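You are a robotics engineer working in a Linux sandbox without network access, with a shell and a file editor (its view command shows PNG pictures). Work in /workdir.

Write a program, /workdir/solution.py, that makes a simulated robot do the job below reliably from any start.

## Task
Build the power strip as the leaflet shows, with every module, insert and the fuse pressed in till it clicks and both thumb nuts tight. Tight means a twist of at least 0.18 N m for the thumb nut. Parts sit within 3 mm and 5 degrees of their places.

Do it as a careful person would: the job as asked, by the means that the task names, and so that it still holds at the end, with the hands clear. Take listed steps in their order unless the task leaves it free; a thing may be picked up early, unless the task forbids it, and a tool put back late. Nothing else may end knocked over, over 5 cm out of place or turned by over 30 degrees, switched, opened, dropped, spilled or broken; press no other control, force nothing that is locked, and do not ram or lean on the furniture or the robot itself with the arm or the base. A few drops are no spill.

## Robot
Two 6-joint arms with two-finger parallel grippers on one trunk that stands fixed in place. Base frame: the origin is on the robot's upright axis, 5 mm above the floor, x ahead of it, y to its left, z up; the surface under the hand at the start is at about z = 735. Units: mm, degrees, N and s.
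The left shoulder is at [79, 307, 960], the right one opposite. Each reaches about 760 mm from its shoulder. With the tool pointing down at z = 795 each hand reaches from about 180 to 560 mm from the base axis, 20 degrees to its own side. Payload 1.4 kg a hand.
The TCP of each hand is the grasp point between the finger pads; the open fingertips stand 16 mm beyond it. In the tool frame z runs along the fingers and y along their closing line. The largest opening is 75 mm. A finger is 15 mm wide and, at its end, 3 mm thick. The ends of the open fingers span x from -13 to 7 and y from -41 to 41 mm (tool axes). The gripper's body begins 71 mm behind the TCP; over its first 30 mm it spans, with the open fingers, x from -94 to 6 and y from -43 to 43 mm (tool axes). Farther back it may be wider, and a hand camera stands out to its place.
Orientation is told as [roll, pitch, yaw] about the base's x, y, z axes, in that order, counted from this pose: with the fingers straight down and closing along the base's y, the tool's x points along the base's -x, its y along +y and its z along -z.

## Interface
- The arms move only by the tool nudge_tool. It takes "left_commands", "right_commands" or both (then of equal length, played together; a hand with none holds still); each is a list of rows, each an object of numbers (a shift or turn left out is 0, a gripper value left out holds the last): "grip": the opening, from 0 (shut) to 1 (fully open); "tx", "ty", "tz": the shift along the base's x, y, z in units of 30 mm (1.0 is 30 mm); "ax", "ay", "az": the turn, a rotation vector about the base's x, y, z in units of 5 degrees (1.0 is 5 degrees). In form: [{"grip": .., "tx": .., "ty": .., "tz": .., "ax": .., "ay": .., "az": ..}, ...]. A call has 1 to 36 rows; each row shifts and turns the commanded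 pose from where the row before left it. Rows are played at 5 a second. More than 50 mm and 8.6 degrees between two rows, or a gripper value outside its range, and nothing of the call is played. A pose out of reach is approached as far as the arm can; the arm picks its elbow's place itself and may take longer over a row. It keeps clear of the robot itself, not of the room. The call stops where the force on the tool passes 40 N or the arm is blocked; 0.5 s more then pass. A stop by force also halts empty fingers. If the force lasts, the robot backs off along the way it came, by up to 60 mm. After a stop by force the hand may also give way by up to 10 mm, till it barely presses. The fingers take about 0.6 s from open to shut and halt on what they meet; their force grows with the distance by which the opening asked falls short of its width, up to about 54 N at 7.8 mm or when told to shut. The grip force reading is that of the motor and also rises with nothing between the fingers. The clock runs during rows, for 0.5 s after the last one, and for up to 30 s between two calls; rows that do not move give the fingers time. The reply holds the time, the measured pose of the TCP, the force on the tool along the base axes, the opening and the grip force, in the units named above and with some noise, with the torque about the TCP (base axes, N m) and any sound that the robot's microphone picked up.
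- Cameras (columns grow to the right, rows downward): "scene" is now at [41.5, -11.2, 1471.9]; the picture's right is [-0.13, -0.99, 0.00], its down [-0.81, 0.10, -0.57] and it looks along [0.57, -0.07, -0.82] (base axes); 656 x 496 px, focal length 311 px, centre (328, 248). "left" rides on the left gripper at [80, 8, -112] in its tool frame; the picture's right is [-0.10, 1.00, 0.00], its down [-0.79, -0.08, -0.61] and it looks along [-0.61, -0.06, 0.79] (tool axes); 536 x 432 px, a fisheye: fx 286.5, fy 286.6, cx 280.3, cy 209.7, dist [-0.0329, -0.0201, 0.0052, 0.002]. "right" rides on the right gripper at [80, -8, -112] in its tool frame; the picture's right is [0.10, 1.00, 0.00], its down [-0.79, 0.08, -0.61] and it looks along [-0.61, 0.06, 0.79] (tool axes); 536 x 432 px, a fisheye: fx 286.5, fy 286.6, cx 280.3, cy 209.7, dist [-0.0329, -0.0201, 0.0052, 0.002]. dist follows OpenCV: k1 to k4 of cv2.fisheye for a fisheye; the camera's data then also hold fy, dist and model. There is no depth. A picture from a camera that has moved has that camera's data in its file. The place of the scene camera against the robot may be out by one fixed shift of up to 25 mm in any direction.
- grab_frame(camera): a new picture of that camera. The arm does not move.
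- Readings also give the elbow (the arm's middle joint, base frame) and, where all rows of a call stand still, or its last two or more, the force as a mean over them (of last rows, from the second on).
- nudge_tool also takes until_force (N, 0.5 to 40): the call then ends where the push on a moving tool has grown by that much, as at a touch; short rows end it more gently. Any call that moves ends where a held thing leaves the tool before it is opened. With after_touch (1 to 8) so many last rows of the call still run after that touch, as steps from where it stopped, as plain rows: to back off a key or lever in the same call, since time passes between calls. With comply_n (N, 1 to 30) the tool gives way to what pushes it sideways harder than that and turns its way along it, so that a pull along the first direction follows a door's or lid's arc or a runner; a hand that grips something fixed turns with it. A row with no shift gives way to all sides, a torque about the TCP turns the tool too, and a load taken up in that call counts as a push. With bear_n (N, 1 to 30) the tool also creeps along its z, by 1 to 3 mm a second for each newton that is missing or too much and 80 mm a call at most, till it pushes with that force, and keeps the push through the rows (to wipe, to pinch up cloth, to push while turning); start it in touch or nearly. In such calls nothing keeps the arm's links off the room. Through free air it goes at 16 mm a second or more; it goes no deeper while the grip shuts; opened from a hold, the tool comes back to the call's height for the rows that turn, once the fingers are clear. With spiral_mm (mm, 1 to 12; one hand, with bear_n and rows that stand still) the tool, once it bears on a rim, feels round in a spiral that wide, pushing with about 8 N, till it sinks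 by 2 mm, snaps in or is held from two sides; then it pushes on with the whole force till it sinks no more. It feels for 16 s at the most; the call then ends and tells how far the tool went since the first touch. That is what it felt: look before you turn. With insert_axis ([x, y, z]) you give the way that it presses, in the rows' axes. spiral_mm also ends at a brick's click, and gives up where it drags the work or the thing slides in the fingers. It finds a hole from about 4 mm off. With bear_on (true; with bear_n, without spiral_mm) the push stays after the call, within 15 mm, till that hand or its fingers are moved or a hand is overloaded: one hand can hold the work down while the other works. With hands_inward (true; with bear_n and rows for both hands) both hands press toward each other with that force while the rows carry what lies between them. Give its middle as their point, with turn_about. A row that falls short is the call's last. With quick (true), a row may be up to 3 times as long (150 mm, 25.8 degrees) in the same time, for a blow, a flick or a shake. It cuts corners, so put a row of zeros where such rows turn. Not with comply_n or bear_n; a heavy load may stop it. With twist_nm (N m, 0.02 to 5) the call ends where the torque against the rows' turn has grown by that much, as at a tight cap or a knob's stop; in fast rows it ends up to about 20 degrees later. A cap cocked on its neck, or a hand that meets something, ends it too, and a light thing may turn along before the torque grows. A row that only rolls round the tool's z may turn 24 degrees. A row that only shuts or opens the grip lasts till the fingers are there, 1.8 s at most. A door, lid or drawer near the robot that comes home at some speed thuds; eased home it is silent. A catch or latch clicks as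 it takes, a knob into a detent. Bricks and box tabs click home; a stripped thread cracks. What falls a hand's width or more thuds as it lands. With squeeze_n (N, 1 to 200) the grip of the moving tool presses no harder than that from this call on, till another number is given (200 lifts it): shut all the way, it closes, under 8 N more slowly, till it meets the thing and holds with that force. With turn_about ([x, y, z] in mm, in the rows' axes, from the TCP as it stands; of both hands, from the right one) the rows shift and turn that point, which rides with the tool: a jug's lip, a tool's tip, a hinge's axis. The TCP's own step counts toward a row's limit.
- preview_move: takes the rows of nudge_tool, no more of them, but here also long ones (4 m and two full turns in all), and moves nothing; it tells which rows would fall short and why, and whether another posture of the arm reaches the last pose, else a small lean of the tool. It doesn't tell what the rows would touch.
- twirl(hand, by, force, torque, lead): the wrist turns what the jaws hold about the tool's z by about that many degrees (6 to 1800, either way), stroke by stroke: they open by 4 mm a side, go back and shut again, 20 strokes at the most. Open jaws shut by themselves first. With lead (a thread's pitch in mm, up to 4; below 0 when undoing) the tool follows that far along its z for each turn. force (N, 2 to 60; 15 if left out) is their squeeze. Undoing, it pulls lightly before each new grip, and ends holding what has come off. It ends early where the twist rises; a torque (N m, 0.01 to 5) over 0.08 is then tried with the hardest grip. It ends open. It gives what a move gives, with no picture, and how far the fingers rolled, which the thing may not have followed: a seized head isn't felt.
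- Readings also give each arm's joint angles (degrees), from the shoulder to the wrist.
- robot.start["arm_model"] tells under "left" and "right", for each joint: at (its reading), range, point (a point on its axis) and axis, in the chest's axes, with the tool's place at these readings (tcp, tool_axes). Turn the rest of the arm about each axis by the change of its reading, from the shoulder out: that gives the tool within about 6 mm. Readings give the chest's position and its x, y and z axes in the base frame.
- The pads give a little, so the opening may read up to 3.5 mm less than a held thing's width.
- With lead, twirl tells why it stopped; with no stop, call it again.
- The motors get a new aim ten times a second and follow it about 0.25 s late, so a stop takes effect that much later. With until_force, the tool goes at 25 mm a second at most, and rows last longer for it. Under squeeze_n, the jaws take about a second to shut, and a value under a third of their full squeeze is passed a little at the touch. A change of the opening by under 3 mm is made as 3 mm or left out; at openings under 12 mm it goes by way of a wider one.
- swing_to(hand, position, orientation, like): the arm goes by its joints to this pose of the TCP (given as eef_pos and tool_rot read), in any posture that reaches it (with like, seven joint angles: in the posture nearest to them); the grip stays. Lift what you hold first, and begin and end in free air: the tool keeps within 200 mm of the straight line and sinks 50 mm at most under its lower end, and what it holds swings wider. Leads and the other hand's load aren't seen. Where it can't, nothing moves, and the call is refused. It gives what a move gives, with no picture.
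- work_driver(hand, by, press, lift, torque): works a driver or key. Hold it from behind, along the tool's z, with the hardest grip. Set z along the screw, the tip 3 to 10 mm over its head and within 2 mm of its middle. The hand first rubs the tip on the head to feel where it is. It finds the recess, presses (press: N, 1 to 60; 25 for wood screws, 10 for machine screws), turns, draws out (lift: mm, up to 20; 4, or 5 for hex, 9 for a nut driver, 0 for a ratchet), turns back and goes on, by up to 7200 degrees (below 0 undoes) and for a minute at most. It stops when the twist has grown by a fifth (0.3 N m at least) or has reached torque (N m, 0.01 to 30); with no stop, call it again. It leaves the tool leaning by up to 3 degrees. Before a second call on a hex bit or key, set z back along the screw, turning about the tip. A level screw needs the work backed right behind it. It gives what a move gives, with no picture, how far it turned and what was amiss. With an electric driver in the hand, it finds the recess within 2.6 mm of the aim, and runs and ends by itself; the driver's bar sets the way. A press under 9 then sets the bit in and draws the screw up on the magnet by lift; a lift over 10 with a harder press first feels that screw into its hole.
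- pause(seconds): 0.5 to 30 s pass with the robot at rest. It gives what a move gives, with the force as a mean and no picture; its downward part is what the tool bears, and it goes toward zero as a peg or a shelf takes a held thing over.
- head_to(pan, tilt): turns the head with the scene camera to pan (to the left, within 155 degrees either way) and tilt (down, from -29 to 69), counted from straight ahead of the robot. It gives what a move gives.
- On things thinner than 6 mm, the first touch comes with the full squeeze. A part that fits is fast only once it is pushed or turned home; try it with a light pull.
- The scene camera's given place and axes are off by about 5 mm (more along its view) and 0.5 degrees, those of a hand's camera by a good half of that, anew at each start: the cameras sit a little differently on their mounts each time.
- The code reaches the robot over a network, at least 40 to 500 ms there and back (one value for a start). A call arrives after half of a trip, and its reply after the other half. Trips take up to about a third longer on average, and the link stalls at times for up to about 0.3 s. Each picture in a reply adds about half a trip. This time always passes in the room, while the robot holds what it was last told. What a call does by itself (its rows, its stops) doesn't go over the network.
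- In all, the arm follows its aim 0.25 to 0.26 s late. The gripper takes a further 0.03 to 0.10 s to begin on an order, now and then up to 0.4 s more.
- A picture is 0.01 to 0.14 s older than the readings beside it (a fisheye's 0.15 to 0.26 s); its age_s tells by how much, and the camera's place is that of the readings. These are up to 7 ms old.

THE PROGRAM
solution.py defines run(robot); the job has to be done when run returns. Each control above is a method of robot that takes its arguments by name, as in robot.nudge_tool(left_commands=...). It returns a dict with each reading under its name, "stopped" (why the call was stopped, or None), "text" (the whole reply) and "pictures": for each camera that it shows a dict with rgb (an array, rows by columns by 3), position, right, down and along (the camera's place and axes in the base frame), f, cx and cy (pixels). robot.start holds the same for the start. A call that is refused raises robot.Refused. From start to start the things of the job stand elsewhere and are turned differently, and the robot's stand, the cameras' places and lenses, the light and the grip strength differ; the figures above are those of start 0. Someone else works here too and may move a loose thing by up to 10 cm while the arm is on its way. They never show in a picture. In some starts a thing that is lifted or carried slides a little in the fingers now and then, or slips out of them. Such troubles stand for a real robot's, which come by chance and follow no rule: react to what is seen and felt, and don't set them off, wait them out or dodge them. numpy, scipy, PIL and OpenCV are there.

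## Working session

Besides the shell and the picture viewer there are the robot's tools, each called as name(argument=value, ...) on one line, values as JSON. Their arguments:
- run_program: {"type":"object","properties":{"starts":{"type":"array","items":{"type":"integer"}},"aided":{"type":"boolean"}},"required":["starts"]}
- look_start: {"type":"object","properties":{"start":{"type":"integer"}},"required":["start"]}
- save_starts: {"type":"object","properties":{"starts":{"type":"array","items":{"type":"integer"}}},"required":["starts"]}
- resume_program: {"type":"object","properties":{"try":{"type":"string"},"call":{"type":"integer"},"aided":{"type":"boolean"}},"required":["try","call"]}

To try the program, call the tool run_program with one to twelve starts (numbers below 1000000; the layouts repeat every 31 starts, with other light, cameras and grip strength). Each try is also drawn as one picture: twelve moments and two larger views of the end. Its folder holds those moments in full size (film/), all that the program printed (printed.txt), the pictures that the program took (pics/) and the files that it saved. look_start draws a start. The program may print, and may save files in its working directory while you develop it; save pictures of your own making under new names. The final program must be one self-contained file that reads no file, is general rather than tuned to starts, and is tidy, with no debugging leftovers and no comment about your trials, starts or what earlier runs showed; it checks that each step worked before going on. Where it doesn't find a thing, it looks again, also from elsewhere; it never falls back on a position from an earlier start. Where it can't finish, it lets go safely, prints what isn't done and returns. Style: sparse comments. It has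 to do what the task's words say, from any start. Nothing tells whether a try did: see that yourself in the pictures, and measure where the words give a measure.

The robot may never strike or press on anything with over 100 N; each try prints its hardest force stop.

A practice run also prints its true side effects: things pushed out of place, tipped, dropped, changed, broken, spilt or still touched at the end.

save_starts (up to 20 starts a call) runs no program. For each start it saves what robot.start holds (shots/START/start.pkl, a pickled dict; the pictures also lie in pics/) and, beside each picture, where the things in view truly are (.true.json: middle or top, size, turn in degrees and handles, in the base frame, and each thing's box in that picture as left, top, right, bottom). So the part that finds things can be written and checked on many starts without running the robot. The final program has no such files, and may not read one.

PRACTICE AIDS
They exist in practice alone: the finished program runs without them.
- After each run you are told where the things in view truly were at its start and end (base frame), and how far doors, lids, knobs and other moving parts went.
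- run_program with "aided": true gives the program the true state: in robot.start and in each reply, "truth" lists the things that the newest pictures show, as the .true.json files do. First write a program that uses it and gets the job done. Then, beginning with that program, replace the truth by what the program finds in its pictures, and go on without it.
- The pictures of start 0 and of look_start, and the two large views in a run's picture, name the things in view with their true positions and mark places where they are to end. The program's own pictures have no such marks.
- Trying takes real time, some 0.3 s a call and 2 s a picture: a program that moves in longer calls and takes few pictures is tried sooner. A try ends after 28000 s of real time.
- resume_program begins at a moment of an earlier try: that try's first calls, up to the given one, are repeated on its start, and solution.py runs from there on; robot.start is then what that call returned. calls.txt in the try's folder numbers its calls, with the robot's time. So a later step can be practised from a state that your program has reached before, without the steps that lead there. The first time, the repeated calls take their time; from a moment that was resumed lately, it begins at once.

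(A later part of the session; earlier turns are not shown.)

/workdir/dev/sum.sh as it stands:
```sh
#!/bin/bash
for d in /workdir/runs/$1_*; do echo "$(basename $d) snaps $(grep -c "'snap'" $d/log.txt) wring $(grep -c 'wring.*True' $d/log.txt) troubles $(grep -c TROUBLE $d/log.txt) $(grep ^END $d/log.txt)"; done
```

run_program(starts=[222,223,224,225,226,227,228,229,230,231,232,233], aided=true)

```text
start 222: the program ran to its end; ended at 2990 s after 974 calls; force stops 0; side effects: strip cover is still touched; picture: runs/067_start222/film.png
truly, at the start (base frame, mm): module channel middle [470.0, 6.0, 770.0], turned -106.0 degrees; end block middle [628.0, 205.0, 759.0], turned 176.0 degrees; end block middle [474.0, -218.0, 759.0], turned 55.0 degrees; strip cover middle [363.0, 28.0, 754.0], turned -108.0 degrees; fuse module middle [472.0, -301.0, 761.0], turned -18.0 degrees; mains module middle [543.0, 327.0, 761.0], turned -31.0 degrees; mains module middle [543.0, -159.0, 761.0], turned -125.0 degrees; mains module middle [380.0, -302.0, 761.0], turned -141.0 degrees; charger module middle [463.0, 306.0, 761.0], turned 86.0 degrees; data module middle [502.0, 431.0, 761.0], turned 151.0 degrees; data insert middle [390.0, 252.0, 751.0], turned 0.0 degrees; data insert middle [453.0, 232.0, 751.0], turned 56.0 degrees; fuse carrier middle [262.0, -211.0, 752.0], turned -141.0 degrees; thumb nut middle [323.0, -174.0, 752.0], turned 172.0 degrees; thumb nut middle [278.0, -44.0, 752.0], turned 167.0 degrees; fuse block middle [291.0, -310.0, 754.0], turned -103.0 degrees
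truly, at the end (base frame, mm): module channel middle [468.0, 6.0, 770.0], turned -106.0 degrees; end block middle [510.0, 152.0, 764.0], turned -106.0 degrees; end block middle [427.0, -140.0, 764.0], turned 74.0 degrees; strip cover middle [468.0, 9.0, 806.0], turned -107.0 degrees; fuse module middle [499.0, 114.0, 767.0], turned 74.0 degrees; mains module middle [487.0, 71.0, 767.0], turned 74.0 degrees; mains module middle [475.0, 28.0, 767.0], turned -106.0 degrees; mains module middle [462.0, -16.0, 767.0], turned -106.0 degrees; charger module middle [450.0, -59.0, 767.0], turned -105.0 degrees; data module middle [438.0, -102.0, 767.0], turned -106.0 degrees; data insert middle [441.0, -92.0, 783.0], turned 74.0 degrees; data insert middle [435.0, -112.0, 783.0], turned 75.0 degrees; fuse carrier middle [499.0, 114.0, 780.0], turned -133.0 degrees; thumb nut middle [323.0, -174.0, 752.0], turned 172.0 degrees; thumb nut middle [278.0, -44.0, 752.0], turned 167.0 degrees; fuse block middle [291.0, -310.0, 754.0], turned -103.0 degrees
white module: the left arm stopped short: stopped in row 16: INJECTED left the tool
white module: the right arm stopped short: stopped in row 5: INJECTED left the tool
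charger: the left arm stopped short: stopped in row 12: INJECTED left the tool
end block: the left arm stopped short: stopped in row 13: INJECTED left the tool
fuse: the left arm stopped short: stopped in row 0: INJECTED left the tool
blue insert: the left arm stopped short: stopped in row 9: INJECTED left the tool
yellow insert: the yellow insert isn't where it should be
yellow insert: the left arm stopped short: stopped in row 19: INJECTED left the tool
cover: the right arm stopped short: stopped in row 5: INJECTED left the tool
cover: the cover lies otherwise than planned

start 223: the program ran to its end; ended at 2262 s after 887 calls; force stops 0; side effects: none; picture: runs/067_start223/film.png
truly, at the start (base frame, mm): module channel middle [455.0, 3.0, 760.0], turned -95.0 degrees; end block middle [461.0, 231.0, 749.0], turned -178.0 degrees; end block middle [471.0, -257.0, 749.0], turned 101.0 degrees; strip cover middle [313.0, -63.0, 744.0], turned -90.0 degrees; fuse module middle [238.0, -37.0, 751.0], turned 172.0 degrees; mains module middle [372.0, 334.0, 751.0], turned -58.0 degrees; mains module middle [458.0, -348.0, 751.0], turned -47.0 degrees; mains module middle [379.0, -459.0, 751.0], turned -20.0 degrees; charger module middle [293.0, 295.0, 751.0], turned -176.0 degrees; data module middle [701.0, 297.0, 751.0], turned -152.0 degrees; data insert middle [446.0, 350.0, 741.0], turned 161.0 degrees; data insert middle [393.0, 219.0, 741.0], turned 11.0 degrees; thumb nut middle [256.0, -128.0, 741.0], turned -97.0 degrees; thumb nut middle [335.0, 223.0, 741.0], turned 22.0 degrees; fuse block middle [337.0, -346.0, 744.0], turned -89.0 degrees
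truly, at the end (base frame, mm): module channel middle [454.0, 4.0, 760.0], turned -95.0 degrees; end block middle [468.0, 156.0, 754.0], turned -95.0 degrees; end block middle [441.0, -149.0, 754.0], turned -95.0 degrees; strip cover middle [454.0, 4.0, 763.0], turned -95.0 degrees; fuse module middle [464.0, 117.0, 758.0], turned 85.0 degrees; mains module middle [460.0, 71.0, 757.0], turned -95.0 degrees; mains module middle [456.0, 26.0, 757.0], turned 85.0 degrees; mains module middle [452.0, -19.0, 757.0], turned 85.0 degrees; charger module middle [449.0, -64.0, 757.0], turned -95.0 degrees; data module middle [445.0, -109.0, 757.0], turned -95.0 degrees; data insert middle [445.0, -99.0, 773.0], turned 85.0 degrees; data insert middle [444.0, -120.0, 773.0], turned -95.0 degrees; fuse carrier middle [464.0, 117.0, 771.0], turned 96.0 degrees; thumb nut middle [441.0, -149.0, 785.0], turned -131.0 degrees; thumb nut middle [468.0, 156.0, 785.0], turned -164.0 degrees; fuse block middle [337.0, -346.0, 744.0], turned -89.0 degrees
charger: the right arm stopped short: stopped in row 7: INJECTED left the tool
data module: the data module isn't where it should be
end block: the right arm stopped short: stopped in row 10: INJECTED left the tool
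fuse: the left arm stopped short: stopped in row 0: INJECTED left the tool
blue insert: the right arm stopped short: stopped in row 20: INJECTED left the tool
nut: the left arm stopped short: stopped in row 6: INJECTED left the tool
nut: the right arm stopped short: stopped in row 18: INJECTED left the tool

start 224: the program ran to its end; ended at 1329 s after 377 calls; force stops 0; side effects: strip carrier on the floor; picture: runs/067_start224/film.png
truly, at the start (base frame, mm): module channel middle [489.0, -141.0, 770.0], turned -108.0 degrees; end block middle [590.0, 136.0, 758.0], turned -40.0 degrees; end block middle [174.0, -465.0, 758.0], turned 168.0 degrees; strip cover middle [328.0, -194.0, 754.0], turned 77.0 degrees; fuse module middle [332.0, -550.0, 761.0], turned -30.0 degrees; mains module middle [406.0, 295.0, 761.0], turned -98.0 degrees; mains module middle [389.0, -467.0, 761.0], turned -88.0 degrees; mains module middle [208.0, -358.0, 761.0], turned -82.0 degrees; charger module middle [508.0, 138.0, 761.0], turned 11.0 degrees; data module middle [550.0, 294.0, 761.0], turned -92.0 degrees; data insert middle [654.0, 218.0, 751.0], turned -96.0 degrees; data insert middle [697.0, 120.0, 751.0], turned 99.0 degrees; fuse carrier middle [366.0, -396.0, 752.0], turned -85.0 degrees; thumb nut middle [213.0, -275.0, 751.0], turned 104.0 degrees; thumb nut middle [466.0, -360.0, 751.0], turned 3.0 degrees; fuse block middle [250.0, -442.0, 753.0], turned -101.0 degrees
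truly, at the end (base frame, mm): module channel middle [461.0, -213.0, 770.0], turned -106.0 degrees; end block middle [590.0, 136.0, 758.0], turned -40.0 degrees; end block middle [174.0, -465.0, 758.0], turned 168.0 degrees; strip cover middle [327.0, -194.0, 754.0], turned 77.0 degrees; fuse module middle [491.0, -106.0, 766.0], turned 74.0 degrees; mains module middle [479.0, -149.0, 768.0], turned -106.0 degrees; mains module middle [467.0, -192.0, 767.0], turned 74.0 degrees; mains module middle [406.0, -29.0, 769.0], turned 32.0 degrees; charger module middle [508.0, 138.0, 761.0], turned 11.0 degrees; data module middle [550.0, 294.0, 761.0], turned -92.0 degrees; data insert middle [654.0, 218.0, 751.0], turned -96.0 degrees; data insert middle [697.0, 120.0, 751.0], turned 99.0 degrees; thumb nut middle [213.0, -275.0, 751.0], turned 104.0 degrees; thumb nut middle [478.0, -359.0, 751.0], turned 169.0 degrees; power strip leaflet middle [664.0, -188.0, 877.0], turned -100.0 degrees; fuse block middle [250.0, -442.0, 753.0], turned -101.0 degrees
fuse module: the right arm stopped short: stopped in row 6: INJECTED left the tool
red module: the right arm stopped short: stopped in row 24: INJECTED left the tool
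white module: the right arm stopped short: stopped in row 25: INJECTED left the tool
white module: the white module lies otherwise than planned
white module: the fingers missed the white module
white module: the right arm stopped short: stopped in row 9 (right hand): the held thing left the tool; the commanded pose is now the measured one
white module: the channel isn't where it should be
white module: the white module doesn't sit in its place
white module: the white module isn't where it should be

start 225: the program ran to its end; ended at 2895 s after 1122 calls; force stops 0; side effects: none; picture: runs/067_start225/film.png
truly, at the start (base frame, mm): module channel middle [478.0, -58.0, 760.0], turned -97.0 degrees; end block middle [355.0, 165.0, 747.0], turned 148.0 degrees; end block middle [323.0, -468.0, 747.0], turned -167.0 degrees; strip cover middle [344.0, -76.0, 742.0], turned -96.0 degrees; fuse module middle [622.0, -349.0, 750.0], turned 170.0 degrees; mains module middle [514.0, 246.0, 750.0], turned -15.0 degrees; mains module middle [492.0, -505.0, 750.0], turned 178.0 degrees; mains module middle [627.0, -424.0, 750.0], turned 121.0 degrees; charger module middle [332.0, 384.0, 750.0], turned -54.0 degrees; data module middle [572.0, 7.0, 750.0], turned -138.0 degrees; data insert middle [287.0, 4.0, 739.0], turned 44.0 degrees; data insert middle [631.0, 212.0, 739.0], turned 118.0 degrees; fuse carrier middle [504.0, -330.0, 740.0], turned -49.0 degrees; thumb nut middle [552.0, -163.0, 739.0], turned -49.0 degrees; thumb nut middle [406.0, -89.0, 739.0], turned -101.0 degrees; fuse block middle [294.0, -398.0, 742.0], turned -97.0 degrees
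truly, at the end (base frame, mm): module channel middle [477.0, -58.0, 760.0], turned -97.0 degrees; end block middle [497.0, 107.0, 753.0], turned -97.0 degrees; end block middle [456.0, -222.0, 753.0], turned 83.0 degrees; strip cover middle [477.0, -58.0, 763.0], turned -97.0 degrees; fuse module middle [492.0, 64.0, 756.0], turned -97.0 degrees; mains module middle [486.0, 15.0, 756.0], turned -98.0 degrees; mains module middle [480.0, -33.0, 756.0], turned -97.0 degrees; mains module middle [473.0, -82.0, 756.0], turned -97.0 degrees; charger module middle [467.0, -130.0, 757.0], turned -98.0 degrees; data module middle [461.0, -179.0, 756.0], turned -97.0 degrees; data insert middle [462.0, -168.0, 773.0], turned -97.0 degrees; data insert middle [460.0, -190.0, 773.0], turned -97.0 degrees; fuse carrier middle [492.0, 64.0, 770.0], turned 146.0 degrees; thumb nut middle [456.0, -221.0, 787.0], turned 109.0 degrees; thumb nut middle [498.0, 106.0, 787.0], turned 148.0 degrees; fuse block middle [294.0, -398.0, 742.0], turned -97.0 degrees
charger: the left arm stopped short: stopped in row 5: INJECTED left the tool
end block: the right arm stopped short: stopped in row 13: INJECTED left the tool
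blue insert: the right arm stopped short: stopped in row 23: INJECTED left the tool
blue insert: the blue insert lies otherwise than planned
blue insert: the blue insert lies otherwise than planned
blue insert: the blue insert doesn't click
blue insert: the blue insert doesn't click
blue insert: the blue insert doesn't click
blue insert: the blue insert doesn't click
yellow insert: the yellow insert isn't where it should be
yellow insert: the left arm stopped short: stopped in row 21: INJECTED left the tool
yellow insert: the yellow insert lies otherwise than planned
yellow insert: something is in the way of the yellow insert
nut: the left arm stopped short: stopped in row 9: INJECTED left the tool
nut: the right arm stopped short: stopped in row 0: INJECTED left the tool

start 226: the program ran to its end; ended at 3344 s after 948 calls; force stops 0; side effects: none; picture: runs/067_start226/film.png
truly, at the start (base frame, mm): module channel middle [463.0, 35.0, 757.0], turned -86.0 degrees; end block middle [642.0, 371.0, 746.0], turned 149.0 degrees; end block middle [280.0, -379.0, 746.0], turned -177.0 degrees; strip cover middle [324.0, -68.0, 741.0], turned -91.0 degrees; fuse module middle [565.0, -100.0, 748.0], turned -165.0 degrees; mains module middle [337.0, 425.0, 748.0], turned -94.0 degrees; mains module middle [589.0, -205.0, 748.0], turned 16.0 degrees; mains module middle [501.0, -349.0, 748.0], turned 104.0 degrees; charger module middle [266.0, 289.0, 748.0], turned 167.0 degrees; data module middle [543.0, 93.0, 748.0], turned -148.0 degrees; data insert middle [535.0, 157.0, 739.0], turned -10.0 degrees; data insert middle [207.0, 330.0, 739.0], turned 89.0 degrees; fuse carrier middle [402.0, -48.0, 739.0], turned 4.0 degrees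; thumb nut middle [566.0, -38.0, 739.0], turned 104.0 degrees; thumb nut middle [408.0, -210.0, 739.0], turned 20.0 degrees; fuse block middle [350.0, -334.0, 752.0], turned -86.0 degrees
truly, at the end (base frame, mm): module channel middle [463.0, 35.0, 757.0], turned -86.0 degrees; end block middle [473.0, -115.0, 751.0], turned -86.0 degrees; end block middle [451.0, 185.0, 751.0], turned -86.0 degrees; strip cover middle [323.0, -68.0, 741.0], turned -91.0 degrees; fuse module middle [454.0, 146.0, 754.0], turned -85.0 degrees; mains module middle [458.0, 102.0, 754.0], turned 94.0 degrees; mains module middle [461.0, 57.0, 755.0], turned 94.0 degrees; mains module middle [464.0, 13.0, 754.0], turned -86.0 degrees; charger module middle [467.0, -31.0, 754.0], turned -86.0 degrees; data module middle [471.0, -75.0, 754.0], turned -86.0 degrees; data insert middle [533.0, 155.0, 739.0], turned -9.0 degrees; data insert middle [207.0, 330.0, 739.0], turned 89.0 degrees; fuse carrier middle [465.0, 13.0, 771.0], turned -133.0 degrees; thumb nut middle [566.0, -38.0, 739.0], turned 104.0 degrees; thumb nut middle [408.0, -210.0, 739.0], turned 20.0 degrees; paper clips middle [505.0, -528.0, 741.0], turned -6.0 degrees
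fuse module: the right arm stopped short: stopped in row 15: INJECTED left the tool
charger: the right arm stopped short: stopped in row 5: INJECTED left the tool
data module: the right arm stopped short: stopped in row 2: INJECTED left the tool
end block: the left arm stopped short: stopped in row 18: INJECTED left the tool
end block: the left arm stopped short: stopped in row 2: INJECTED left the tool
fuse: the right arm stopped short: stopped in row 15: INJECTED left the tool
fuse: the fuse isn't to be found
fuse: the fuse isn't to be found
fuse: the fuse isn't to be found

start 227: the program ran to its end; ended at 2849 s after 1058 calls; force stops 0; side effects: none; picture: runs/067_start227/film.png
truly, at the start (base frame, mm): module channel middle [513.0, 12.0, 762.0], turned -107.0 degrees; end block middle [640.0, 95.0, 750.0], turned -158.0 degrees; end block middle [293.0, -99.0, 750.0], turned 14.0 degrees; strip cover middle [395.0, -7.0, 746.0], turned -109.0 degrees; fuse module middle [314.0, -444.0, 753.0], turned 75.0 degrees; mains module middle [625.0, 224.0, 753.0], turned -133.0 degrees; mains module middle [391.0, -267.0, 753.0], turned 147.0 degrees; mains module middle [316.0, -277.0, 753.0], turned -23.0 degrees; charger module middle [500.0, 417.0, 753.0], turned -153.0 degrees; data module middle [443.0, 214.0, 753.0], turned 152.0 degrees; data insert middle [514.0, 241.0, 743.0], turned 112.0 degrees; data insert middle [748.0, 215.0, 743.0], turned 172.0 degrees; fuse carrier middle [538.0, -450.0, 744.0], turned -26.0 degrees; thumb nut middle [318.0, 18.0, 743.0], turned -120.0 degrees; thumb nut middle [273.0, -165.0, 743.0], turned -38.0 degrees; fuse block middle [307.0, -346.0, 745.0], turned -102.0 degrees
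truly, at the end (base frame, mm): module channel middle [511.0, 13.0, 762.0], turned -106.0 degrees; strip cover middle [511.0, 13.0, 765.0], turned -106.0 degrees; fuse module middle [542.0, 120.0, 758.0], turned -106.0 degrees; mains module middle [505.0, -8.0, 758.0], turned 74.0 degrees; mains module middle [517.0, 35.0, 759.0], turned -106.0 degrees; mains module middle [530.0, 77.0, 759.0], turned 73.0 degrees; charger module middle [492.0, -51.0, 758.0], turned 74.0 degrees; data module middle [480.0, -94.0, 758.0], turned -107.0 degrees; data insert middle [483.0, -84.0, 774.0], turned 73.0 degrees; data insert middle [477.0, -104.0, 774.0], turned 73.0 degrees; fuse carrier middle [542.0, 120.0, 771.0], turned 55.0 degrees; thumb nut middle [553.0, 158.0, 786.0], turned 12.0 degrees; thumb nut middle [469.0, -131.0, 786.0], turned -130.0 degrees; fuse block middle [307.0, -346.0, 745.0], turned -102.0 degrees; power strip leaflet middle [756.0, -42.0, 869.0], turned -102.0 degrees
truly, parts that move: welcome box lid flap turns from 90 (shut) to 0 (open) degrees: 0 at the start, 0 to 0 on the way, 0 at the end
white module: the right arm stopped short: ["row 1 (row 1: the arm would meet the robot's body; short by 4.0 mm and 0.0 degrees)"]
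white module: the right arm stopped short: stopped in row 10: INJECTED left the tool
red module: the red module lies otherwise than planned
charger: the left arm stopped short: stopped in row 24: INJECTED left the tool
data module: the right arm stopped short: stopped in row 5 (right hand): the held thing left the tool; the commanded pose is now the measured one
data module: the right arm stopped short: stopped in row 15: INJECTED left the tool
end block: the right arm stopped short: stopped in row 13: INJECTED left the tool
fuse: the left arm stopped short: stopped in row 1: INJECTED left the tool
blue insert: the right arm stopped short: stopped in row 10: INJECTED left the tool
blue insert: the blue insert lies otherwise than planned
yellow insert: the left arm stopped short: stopped in row 6: INJECTED left the tool
yellow insert: the yellow insert lies otherwise than planned
yellow insert: the right arm stopped short: stopped in row 8 (right hand): the held thing left the tool; the commanded pose is now the measured one
cover: the right arm stopped short: stopped in row 10 (right hand): the held thing left the tool; the commanded pose is now the measured one
cover: the right arm stopped short: stopped in row 4: INJECTED left the tool
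nut: the right arm stopped short: stopped in row 13: INJECTED left the tool

start 228: the program ran to its end; ended at 2381 s after 805 calls; force stops 0; side effects: none; picture: runs/067_start228/film.png
truly, at the start (base frame, mm): module channel middle [523.0, 68.0, 760.0], turned -92.0 degrees; end block middle [391.0, 360.0, 747.0], turned 110.0 degrees; end block middle [457.0, -189.0, 747.0], turned 97.0 degrees; strip cover middle [420.0, 76.0, 743.0], turned -99.0 degrees; fuse module middle [307.0, -179.0, 751.0], turned 111.0 degrees; mains module middle [353.0, 203.0, 751.0], turned -77.0 degrees; mains module middle [629.0, -236.0, 751.0], turned -64.0 degrees; mains module middle [666.0, -366.0, 751.0], turned -69.0 degrees; charger module middle [518.0, 453.0, 751.0], turned -118.0 degrees; data module middle [561.0, 335.0, 751.0], turned -3.0 degrees; data insert middle [599.0, 450.0, 740.0], turned -139.0 degrees; data insert middle [628.0, 308.0, 740.0], turned 32.0 degrees; fuse carrier middle [609.0, -41.0, 740.0], turned -29.0 degrees; thumb nut middle [322.0, -12.0, 740.0], turned 86.0 degrees; thumb nut middle [332.0, -98.0, 740.0], turned -137.0 degrees; fuse block middle [370.0, -270.0, 742.0], turned -97.0 degrees
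truly, at the end (base frame, mm): module channel middle [488.0, 90.0, 760.0], turned -90.0 degrees; end block middle [488.0, 256.0, 754.0], turned -90.0 degrees; end block middle [489.0, -75.0, 754.0], turned 90.0 degrees; strip cover middle [428.0, 80.0, 746.0], turned -92.0 degrees; fuse module middle [488.0, 214.0, 757.0], turned 90.0 degrees; mains module middle [488.0, 164.0, 757.0], turned -90.0 degrees; mains module middle [488.0, 115.0, 757.0], turned -90.0 degrees; mains module middle [488.0, 66.0, 757.0], turned -89.0 degrees; charger module middle [489.0, 17.0, 757.0], turned 90.0 degrees; data module middle [489.0, -33.0, 757.0], turned -90.0 degrees; data insert middle [489.0, -21.0, 774.0], turned -90.0 degrees; data insert middle [489.0, -44.0, 774.0], turned -90.0 degrees; fuse carrier middle [488.0, 214.0, 771.0], turned -45.0 degrees; thumb nut middle [322.0, -12.0, 740.0], turned 86.0 degrees; thumb nut middle [332.0, -98.0, 740.0], turned -137.0 degrees; visiting cards middle [353.0, -470.0, 742.0], turned -1.0 degrees
red module: the right arm stopped short: stopped in row 7 (right hand): the held thing left the tool; the commanded pose is now the measured one
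red module: the right arm stopped short: stopped in row 19: INJECTED left the tool
white module: the left arm stopped short: stopped in row 8 (left hand): the held thing left the tool; the commanded pose is now the measured one
data module: the left arm stopped short: stopped in row 3: INJECTED left the tool
end block: the left arm stopped short: stopped in row 3: INJECTED left the tool
end block: the right arm stopped short: stopped in row 15: INJECTED left the tool
fuse: the fuse isn't where it should be
fuse: the left arm stopped short: stopped in row 9: INJECTED left the tool
blue insert: the left arm stopped short: stopped in row 17: INJECTED left the tool
yellow insert: the left arm stopped short: stopped in row 5: INJECTED left the tool
cover: the cover isn't where it should be
cover: the left arm stopped short: stopped in row 2: INJECTED left the tool
cover: no hand can reach the cover
cover: no hand can reach the cover
cover: no hand can reach the cover
cover: no hand can reach the cover
cover: no hand can reach the cover

start 229: the program ran to its end; ended at 2282 s after 816 calls; force stops 0; side effects: none; picture: runs/067_start229/film.png
truly, at the start (base frame, mm): module channel middle [468.0, -87.0, 774.0], turned -104.0 degrees; end block middle [517.0, 250.0, 761.0], turned -6.0 degrees; end block middle [315.0, -418.0, 761.0], turned 147.0 degrees; strip cover middle [245.0, -166.0, 756.0], turned -108.0 degrees; fuse module middle [585.0, -419.0, 764.0], turned 122.0 degrees; mains module middle [682.0, 137.0, 764.0], turned 133.0 degrees; mains module middle [329.0, -331.0, 764.0], turned -49.0 degrees; mains module middle [492.0, -427.0, 764.0], turned -161.0 degrees; charger module middle [500.0, 142.0, 764.0], turned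 -62.0 degrees; data module middle [430.0, 210.0, 764.0], turned 113.0 degrees; data insert middle [330.0, 161.0, 753.0], turned -129.0 degrees; data insert middle [579.0, 124.0, 753.0], turned 79.0 degrees; fuse carrier middle [217.0, -497.0, 754.0], turned 118.0 degrees; thumb nut middle [301.0, 107.0, 753.0], turned 86.0 degrees; thumb nut middle [376.0, 4.0, 753.0], turned -180.0 degrees; fuse block middle [248.0, -405.0, 756.0], turned -104.0 degrees
truly, at the end (base frame, mm): module channel middle [468.0, -87.0, 774.0], turned -103.0 degrees; end block middle [428.0, -253.0, 767.0], turned 77.0 degrees; strip cover middle [468.0, -87.0, 777.0], turned -104.0 degrees; fuse module middle [497.0, 35.0, 770.0], turned -104.0 degrees; mains module middle [462.0, -112.0, 770.0], turned -103.0 degrees; mains module middle [474.0, -63.0, 770.0], turned 76.0 degrees; mains module middle [486.0, -14.0, 770.0], turned -103.0 degrees; charger module middle [450.0, -161.0, 770.0], turned -103.0 degrees; data module middle [439.0, -210.0, 770.0], turned -104.0 degrees; data insert middle [441.0, -198.0, 788.0], turned -104.0 degrees; data insert middle [436.0, -221.0, 788.0], turned 77.0 degrees; fuse carrier middle [497.0, 35.0, 785.0], turned -58.0 degrees; thumb nut middle [428.0, -252.0, 803.0], turned 137.0 degrees; thumb nut middle [508.0, 77.0, 803.0], turned 79.0 degrees; fuse block middle [248.0, -405.0, 756.0], turned -104.0 degrees; power strip leaflet middle [662.0, -137.0, 878.0], turned -102.0 degrees
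white module: the right arm stopped short: stopped in row 13: INJECTED left the tool
red module: the right arm stopped short: stopped in row 24: INJECTED left the tool
end block: the right arm stopped short: stopped in row 13: INJECTED left the tool
fuse: the right arm stopped short: stopped in row 12: INJECTED left the tool
blue insert: the blue insert isn't where it should be
blue insert: the left arm stopped short: stopped in row 8: INJECTED left the tool
yellow insert: the left arm stopped short: stopped in row 9: INJECTED left the tool
nut: the left arm stopped short: stopped in row 11: INJECTED left the tool

start 230: the program ran to its end; ended at 1016 s after 311 calls; force stops 0; side effects: strip fuse is still touched; picture: runs/067_start230/film.png
truly, at the start (base frame, mm): module channel middle [483.0, 43.0, 773.0], turned -89.0 degrees; end block middle [477.0, 405.0, 760.0], turned -130.0 degrees; end block middle [324.0, -56.0, 760.0], turned 27.0 degrees; strip cover middle [396.0, 39.0, 756.0], turned 88.0 degrees; fuse module middle [271.0, -303.0, 763.0], turned -84.0 degrees; mains module middle [281.0, 250.0, 763.0], turned 50.0 degrees; mains module middle [569.0, -434.0, 763.0], turned 79.0 degrees; mains module middle [319.0, -195.0, 763.0], turned -120.0 degrees; charger module middle [568.0, 148.0, 763.0], turned 111.0 degrees; data module middle [526.0, 305.0, 763.0], turned -131.0 degrees; data insert middle [453.0, 294.0, 753.0], turned -61.0 degrees; data insert middle [272.0, 89.0, 753.0], turned -98.0 degrees; fuse carrier middle [497.0, -201.0, 754.0], turned 134.0 degrees; thumb nut middle [330.0, -259.0, 753.0], turned 113.0 degrees; thumb nut middle [322.0, 44.0, 753.0], turned 34.0 degrees; fuse block middle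 [351.0, -320.0, 767.0], turned 91.0 degrees
truly, at the end (base frame, mm): module channel middle [483.0, 43.0, 773.0], turned -89.0 degrees; end block middle [477.0, 405.0, 760.0], turned -130.0 degrees; end block middle [324.0, -56.0, 760.0], turned 27.0 degrees; strip cover middle [394.0, 39.0, 756.0], turned 88.0 degrees; fuse module middle [557.0, 238.0, 773.0], turned 179.0 degrees; mains module middle [281.0, 250.0, 763.0], turned 50.0 degrees; mains module middle [569.0, -434.0, 763.0], turned 79.0 degrees; mains module middle [319.0, -195.0, 763.0], turned -120.0 degrees; charger module middle [568.0, 148.0, 763.0], turned 111.0 degrees; data module middle [526.0, 305.0, 763.0], turned -131.0 degrees; data insert middle [453.0, 294.0, 753.0], turned -61.0 degrees; data insert middle [272.0, 89.0, 753.0], turned -98.0 degrees; fuse carrier middle [497.0, -201.0, 754.0], turned 134.0 degrees; thumb nut middle [330.0, -259.0, 753.0], turned 113.0 degrees; thumb nut middle [322.0, 44.0, 753.0], turned 34.0 degrees; power strip leaflet middle [707.0, 48.0, 878.0], turned -89.0 degrees
fuse module: the fuse module isn't where it should be
fuse module: the left arm stopped short: stopped in row 10: INJECTED left the tool
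fuse module: the fuse module lies otherwise than planned
fuse module: something is in the way of the fuse module
fuse module: something is in the way of the fuse module
fuse module: something is in the way of the fuse module
fuse module: something is in the way of the fuse module

start 231: the program ran to its end; ended at 1803 s after 724 calls; force stops 0; side effects: none; picture: runs/067_start231/film.png
truly, at the start (base frame, mm): module channel middle [473.0, -47.0, 763.0], turned -90.0 degrees; end block middle [236.0, 289.0, 750.0], turned 77.0 degrees; end block middle [469.0, -456.0, 750.0], turned 54.0 degrees; strip cover middle [302.0, -32.0, 746.0], turned -94.0 degrees; fuse module middle [228.0, -292.0, 753.0], turned -103.0 degrees; mains module middle [277.0, 374.0, 753.0], turned 5.0 degrees; mains module middle [484.0, -330.0, 753.0], turned 21.0 degrees; mains module middle [218.0, -113.0, 753.0], turned -104.0 degrees; charger module middle [344.0, 238.0, 753.0], turned 3.0 degrees; data module middle [473.0, 189.0, 753.0], turned -96.0 degrees; data insert middle [383.0, -56.0, 743.0], turned -87.0 degrees; data insert middle [515.0, 319.0, 743.0], turned -60.0 degrees; fuse carrier middle [252.0, -468.0, 743.0], turned -52.0 degrees; thumb nut middle [424.0, 303.0, 743.0], turned -121.0 degrees; thumb nut middle [238.0, 32.0, 743.0], turned 172.0 degrees; fuse block middle [276.0, -374.0, 745.0], turned -95.0 degrees
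truly, at the end (base frame, mm): module channel middle [473.0, -47.0, 763.0], turned -90.0 degrees; end block middle [473.0, 113.0, 756.0], turned -90.0 degrees; strip cover middle [473.0, -46.0, 766.0], turned -90.0 degrees; fuse module middle [473.0, 71.0, 759.0], turned 90.0 degrees; mains module middle [473.0, 24.0, 759.0], turned -90.0 degrees; mains module middle [473.0, -23.0, 759.0], turned 90.0 degrees; mains module middle [473.0, -71.0, 759.0], turned -90.0 degrees; charger module middle [473.0, -118.0, 759.0], turned -90.0 degrees; data module middle [474.0, -165.0, 759.0], turned -90.0 degrees; data insert middle [474.0, -155.0, 776.0], turned -90.0 degrees; data insert middle [474.0, -176.0, 776.0], turned -90.0 degrees; fuse carrier middle [577.0, 94.0, 744.0], turned 33.0 degrees; thumb nut middle [473.0, 113.0, 788.0], turned -145.0 degrees; thumb nut middle [474.0, -207.0, 788.0], turned -21.0 degrees; power strip leaflet middle [676.0, -49.0, 868.0], turned -93.0 degrees; fuse block middle [276.0, -374.0, 745.0], turned -95.0 degrees
white module: the right arm stopped short: stopped in row 8: INJECTED left the tool
end block: the left arm stopped short: stopped in row 9 (left hand): the held thing left the tool; the commanded pose is now the measured one
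end block: the left arm stopped short: stopped in row 5: INJECTED left the tool
fuse: the right arm stopped short: stopped in row 20: INJECTED left the tool
fuse: no hand can reach the fuse
fuse: no hand can reach the fuse
fuse: no hand can reach the fuse
fuse: no hand can reach the fuse
fuse: no hand can reach the fuse
fuse: no hand can reach the fuse
blue insert: the left arm stopped short: stopped in row 12: INJECTED left the tool
yellow insert: the left arm stopped short: stopped in row 1: INJECTED left the tool
nut: the left arm stopped short: stopped in row 3: INJECTED left the tool
nut: the right arm stopped short: stopped in row 16: INJECTED left the tool

start 232: the program ran to its end; ended at 1766 s after 650 calls; force stops 0; side effects: none; picture: runs/067_start232/film.png
truly, at the start (base frame, mm): module channel middle [481.0, 46.0, 767.0], turned -96.0 degrees; end block middle [416.0, 438.0, 755.0], turned -75.0 degrees; end block middle [425.0, -189.0, 755.0], turned 27.0 degrees; strip cover middle [364.0, -10.0, 750.0], turned -97.0 degrees; fuse module middle [273.0, -70.0, 758.0], turned 121.0 degrees; mains module middle [578.0, 59.0, 758.0], turned -117.0 degrees; mains module middle [403.0, -366.0, 758.0], turned 146.0 degrees; mains module middle [513.0, -214.0, 758.0], turned 154.0 degrees; charger module middle [613.0, 338.0, 758.0], turned -180.0 degrees; data module middle [326.0, 457.0, 758.0], turned 1.0 degrees; data insert middle [478.0, 394.0, 747.0], turned 154.0 degrees; data insert middle [414.0, 256.0, 747.0], turned 158.0 degrees; fuse carrier middle [563.0, -69.0, 748.0], turned -74.0 degrees; thumb nut middle [449.0, 301.0, 747.0], turned -123.0 degrees; thumb nut middle [247.0, -216.0, 747.0], turned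 30.0 degrees; fuse block middle [319.0, -326.0, 750.0], turned -96.0 degrees
truly, at the end (base frame, mm): module channel middle [481.0, 46.0, 767.0], turned -96.0 degrees; end block middle [498.0, 209.0, 761.0], turned -96.0 degrees; end block middle [464.0, -117.0, 761.0], turned 84.0 degrees; strip cover middle [379.0, 31.0, 750.0], turned -95.0 degrees; fuse module middle [494.0, 167.0, 764.0], turned 84.0 degrees; mains module middle [479.0, 22.0, 764.0], turned -96.0 degrees; mains module middle [484.0, 70.0, 764.0], turned -96.0 degrees; mains module middle [489.0, 119.0, 764.0], turned -96.0 degrees; charger module middle [474.0, -27.0, 764.0], turned 84.0 degrees; data module middle [469.0, -75.0, 764.0], turned -96.0 degrees; data insert middle [470.0, -64.0, 781.0], turned 84.0 degrees; data insert middle [468.0, -86.0, 781.0], turned 84.0 degrees; fuse carrier middle [494.0, 167.0, 778.0], turned -108.0 degrees; thumb nut middle [449.0, 301.0, 747.0], turned -123.0 degrees; thumb nut middle [247.0, -216.0, 747.0], turned 30.0 degrees; visiting cards middle [303.0, -526.0, 749.0], turned 0.0 degrees
fuse module: the left arm stopped short: stopped in row 8: INJECTED left the tool
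white module: the right arm stopped short: stopped in row 0: INJECTED left the tool
fuse: the left arm stopped short: stopped in row 16: INJECTED left the tool
blue insert: the right arm stopped short: stopped in row 2: INJECTED left the tool
yellow insert: the right arm stopped short: stopped in row 10: INJECTED left the tool
yellow insert: the yellow insert lies otherwise than planned
cover: the left arm stopped short: stopped in row 5: INJECTED left the tool
cover: no hand can reach the cover
cover: no hand can reach the cover
cover: no hand can reach the cover
cover: no hand can reach the cover
cover: no hand can reach the cover
cover: no hand can reach the cover

start 233: the program ran to its end; ended at 2893 s after 943 calls; force stops 0; side effects: strip nut1 is still touched; picture: runs/067_start233/film.png
truly, at the start (base frame, mm): module channel middle [520.0, -46.0, 769.0], turned -104.0 degrees; end block middle [740.0, 342.0, 756.0], turned 78.0 degrees; end block middle [276.0, -214.0, 756.0], turned -33.0 degrees; strip cover middle [410.0, -8.0, 751.0], turned -104.0 degrees; fuse module middle [643.0, -375.0, 759.0], turned -179.0 degrees; mains module middle [548.0, 313.0, 759.0], turned 89.0 degrees; mains module middle [547.0, -385.0, 759.0], turned -58.0 degrees; mains module middle [302.0, -444.0, 759.0], turned 171.0 degrees; charger module middle [756.0, 200.0, 759.0], turned 172.0 degrees; data module middle [351.0, 151.0, 759.0], turned -97.0 degrees; data insert middle [655.0, 158.0, 748.0], turned -18.0 degrees; data insert middle [579.0, 210.0, 748.0], turned -36.0 degrees; fuse carrier middle [508.0, -495.0, 748.0], turned -172.0 degrees; thumb nut middle [522.0, 212.0, 748.0], turned -51.0 degrees; thumb nut middle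 [327.0, 28.0, 748.0], turned 72.0 degrees; fuse block middle [329.0, -349.0, 750.0], turned -102.0 degrees
truly, at the end (base frame, mm): module channel middle [514.0, -43.0, 769.0], turned -101.0 degrees; end block middle [480.0, -214.0, 762.0], turned -101.0 degrees; strip cover middle [513.0, -44.0, 773.0], turned -101.0 degrees; fuse module middle [538.0, 83.0, 765.0], turned -101.0 degrees; mains module middle [509.0, -69.0, 765.0], turned 79.0 degrees; mains module middle [518.0, -18.0, 766.0], turned 79.0 degrees; mains module middle [528.0, 33.0, 766.0], turned -101.0 degrees; charger module middle [499.0, -120.0, 766.0], turned 79.0 degrees; data module middle [489.0, -170.0, 765.0], turned -101.0 degrees; data insert middle [491.0, -159.0, 783.0], turned -101.0 degrees; data insert middle [487.0, -182.0, 783.0], turned 79.0 degrees; fuse carrier middle [538.0, 83.0, 780.0], turned 81.0 degrees; thumb nut middle [522.0, 212.0, 748.0], turned -51.0 degrees; thumb nut middle [326.0, 29.0, 806.0], turned 71.0 degrees; visiting cards middle [294.0, -546.0, 767.0], turned -6.0 degrees; fuse block middle [329.0, -349.0, 750.0], turned -102.0 degrees
truly, parts that move: welcome box lid flap turns from 90 (shut) to 0 (open) degrees: 0 at the start, 0 to 0 on the way, 0 at the end
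white module: the right arm stopped short: ["row 4 (row 4: the arm would meet the robot's body; short by 6.0 mm and 0.0 degrees)"]
white module: the left arm stopped short: stopped in row 7: INJECTED left the tool
charger: the left arm stopped short: stopped in row 10: INJECTED left the tool
end block: the left arm stopped short: stopped in row 9: INJECTED left the tool
end block: the left arm stopped short: stopped in row 26: INJECTED left the tool
fuse: the right arm stopped short: stopped in row 3: INJECTED left the tool
blue insert: the left arm stopped short: stopped in row 22: INJECTED left the tool
yellow insert: the right arm stopped short: stopped in row 6: INJECTED left the tool
yellow insert: the fingers missed the yellow insert
yellow insert: the yellow insert lies otherwise than planned
yellow insert: the yellow insert isn't where it should be
```

```bash
cd /workdir && ls src dev && wc -l src/*.py && dev/sum.sh 067 | head -120
```

```text
dev:
__pycache__
bi.py
bu.py
build.sh
built.py
cc.py
ch.py
ch2.py
cm.py
cr.py
dk.py
dr.py
drop.py
e5.py
e6.py
ed.py
ekf3.py
fh.py
gm.py
go.sh
harness.py
ib.py
idm.py
idn.py
inject.py
ld.py
ld2.py
lf.py
lg.py
lib.py
lint.py
mont.py
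mv.py
nls.py
nls2.py
ns.py
obs2.pkl
obs2b.pkl
obs5.pkl
oc.py
ov.py
pfit.py
pk.py
pl1.py
pl2.py
pp.py
pr.py
pv.py
px.py
rm.py
rv.py
sc.py
sh.py
shp.py
sol_v1.py
sum.sh
sv.py
sv1.py
tc.py
truth.py
w96.py
wall.py
wall2.py
ws.py

src:
a_geom.py
b_shapes.py
c_parts.py
d_vision.py
e_arm.py
f_belief.py
g_find.py
h_plan.py
i_rig.py
j_scout.py
k_job.py
    86 src/a_geom.py
   145 src/b_shapes.py
   122 src/c_parts.py
   238 src/d_vision.py
   145 src/e_arm.py
   254 src/f_belief.py
   187 src/g_find.py
   232 src/h_plan.py
   161 src/i_rig.py
   204 src/j_scout.py
   523 src/k_job.py
  2297 total
067_start222 snaps 9 wring 0 troubles 11 END 974 4200s undone [cover nut nut]
067_start223 snaps 9 wring 0 troubles 7 END 887 3106s undone []
067_start224 snaps 3 wring 0 troubles 12 END 377 2473s undone [white module charger data module end block end block fuse blue insert yellow insert cover nut nut]
067_start225 snaps 8 wring 0 troubles 15 END 1122 4114s undone [blue insert]
067_start226 snaps 6 wring 0 troubles 10 END 948 4202s undone [fuse blue insert yellow insert cover nut nut]
067_start227 snaps 9 wring 0 troubles 16 END 1058 3516s undone []
067_start228 snaps 9 wring 0 troubles 18 END 805 3224s undone [cover nut nut]
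067_start229 snaps 9 wring 0 troubles 10 END 816 3047s undone []
067_start230 snaps 0 wring 0 troubles 11 END 311 1692s undone [fuse module white module red module white module charger data module end block end block fuse blue insert yellow insert cover nut nut]
067_start231 snaps 8 wring 0 troubles 14 END 724 2566s undone [fuse]
067_start232 snaps 9 wring 0 troubles 14 END 650 2433s undone [cover nut nut]
067_start233 snaps 9 wring 0 troubles 13 END 943 4200s undone [nut nut]
```

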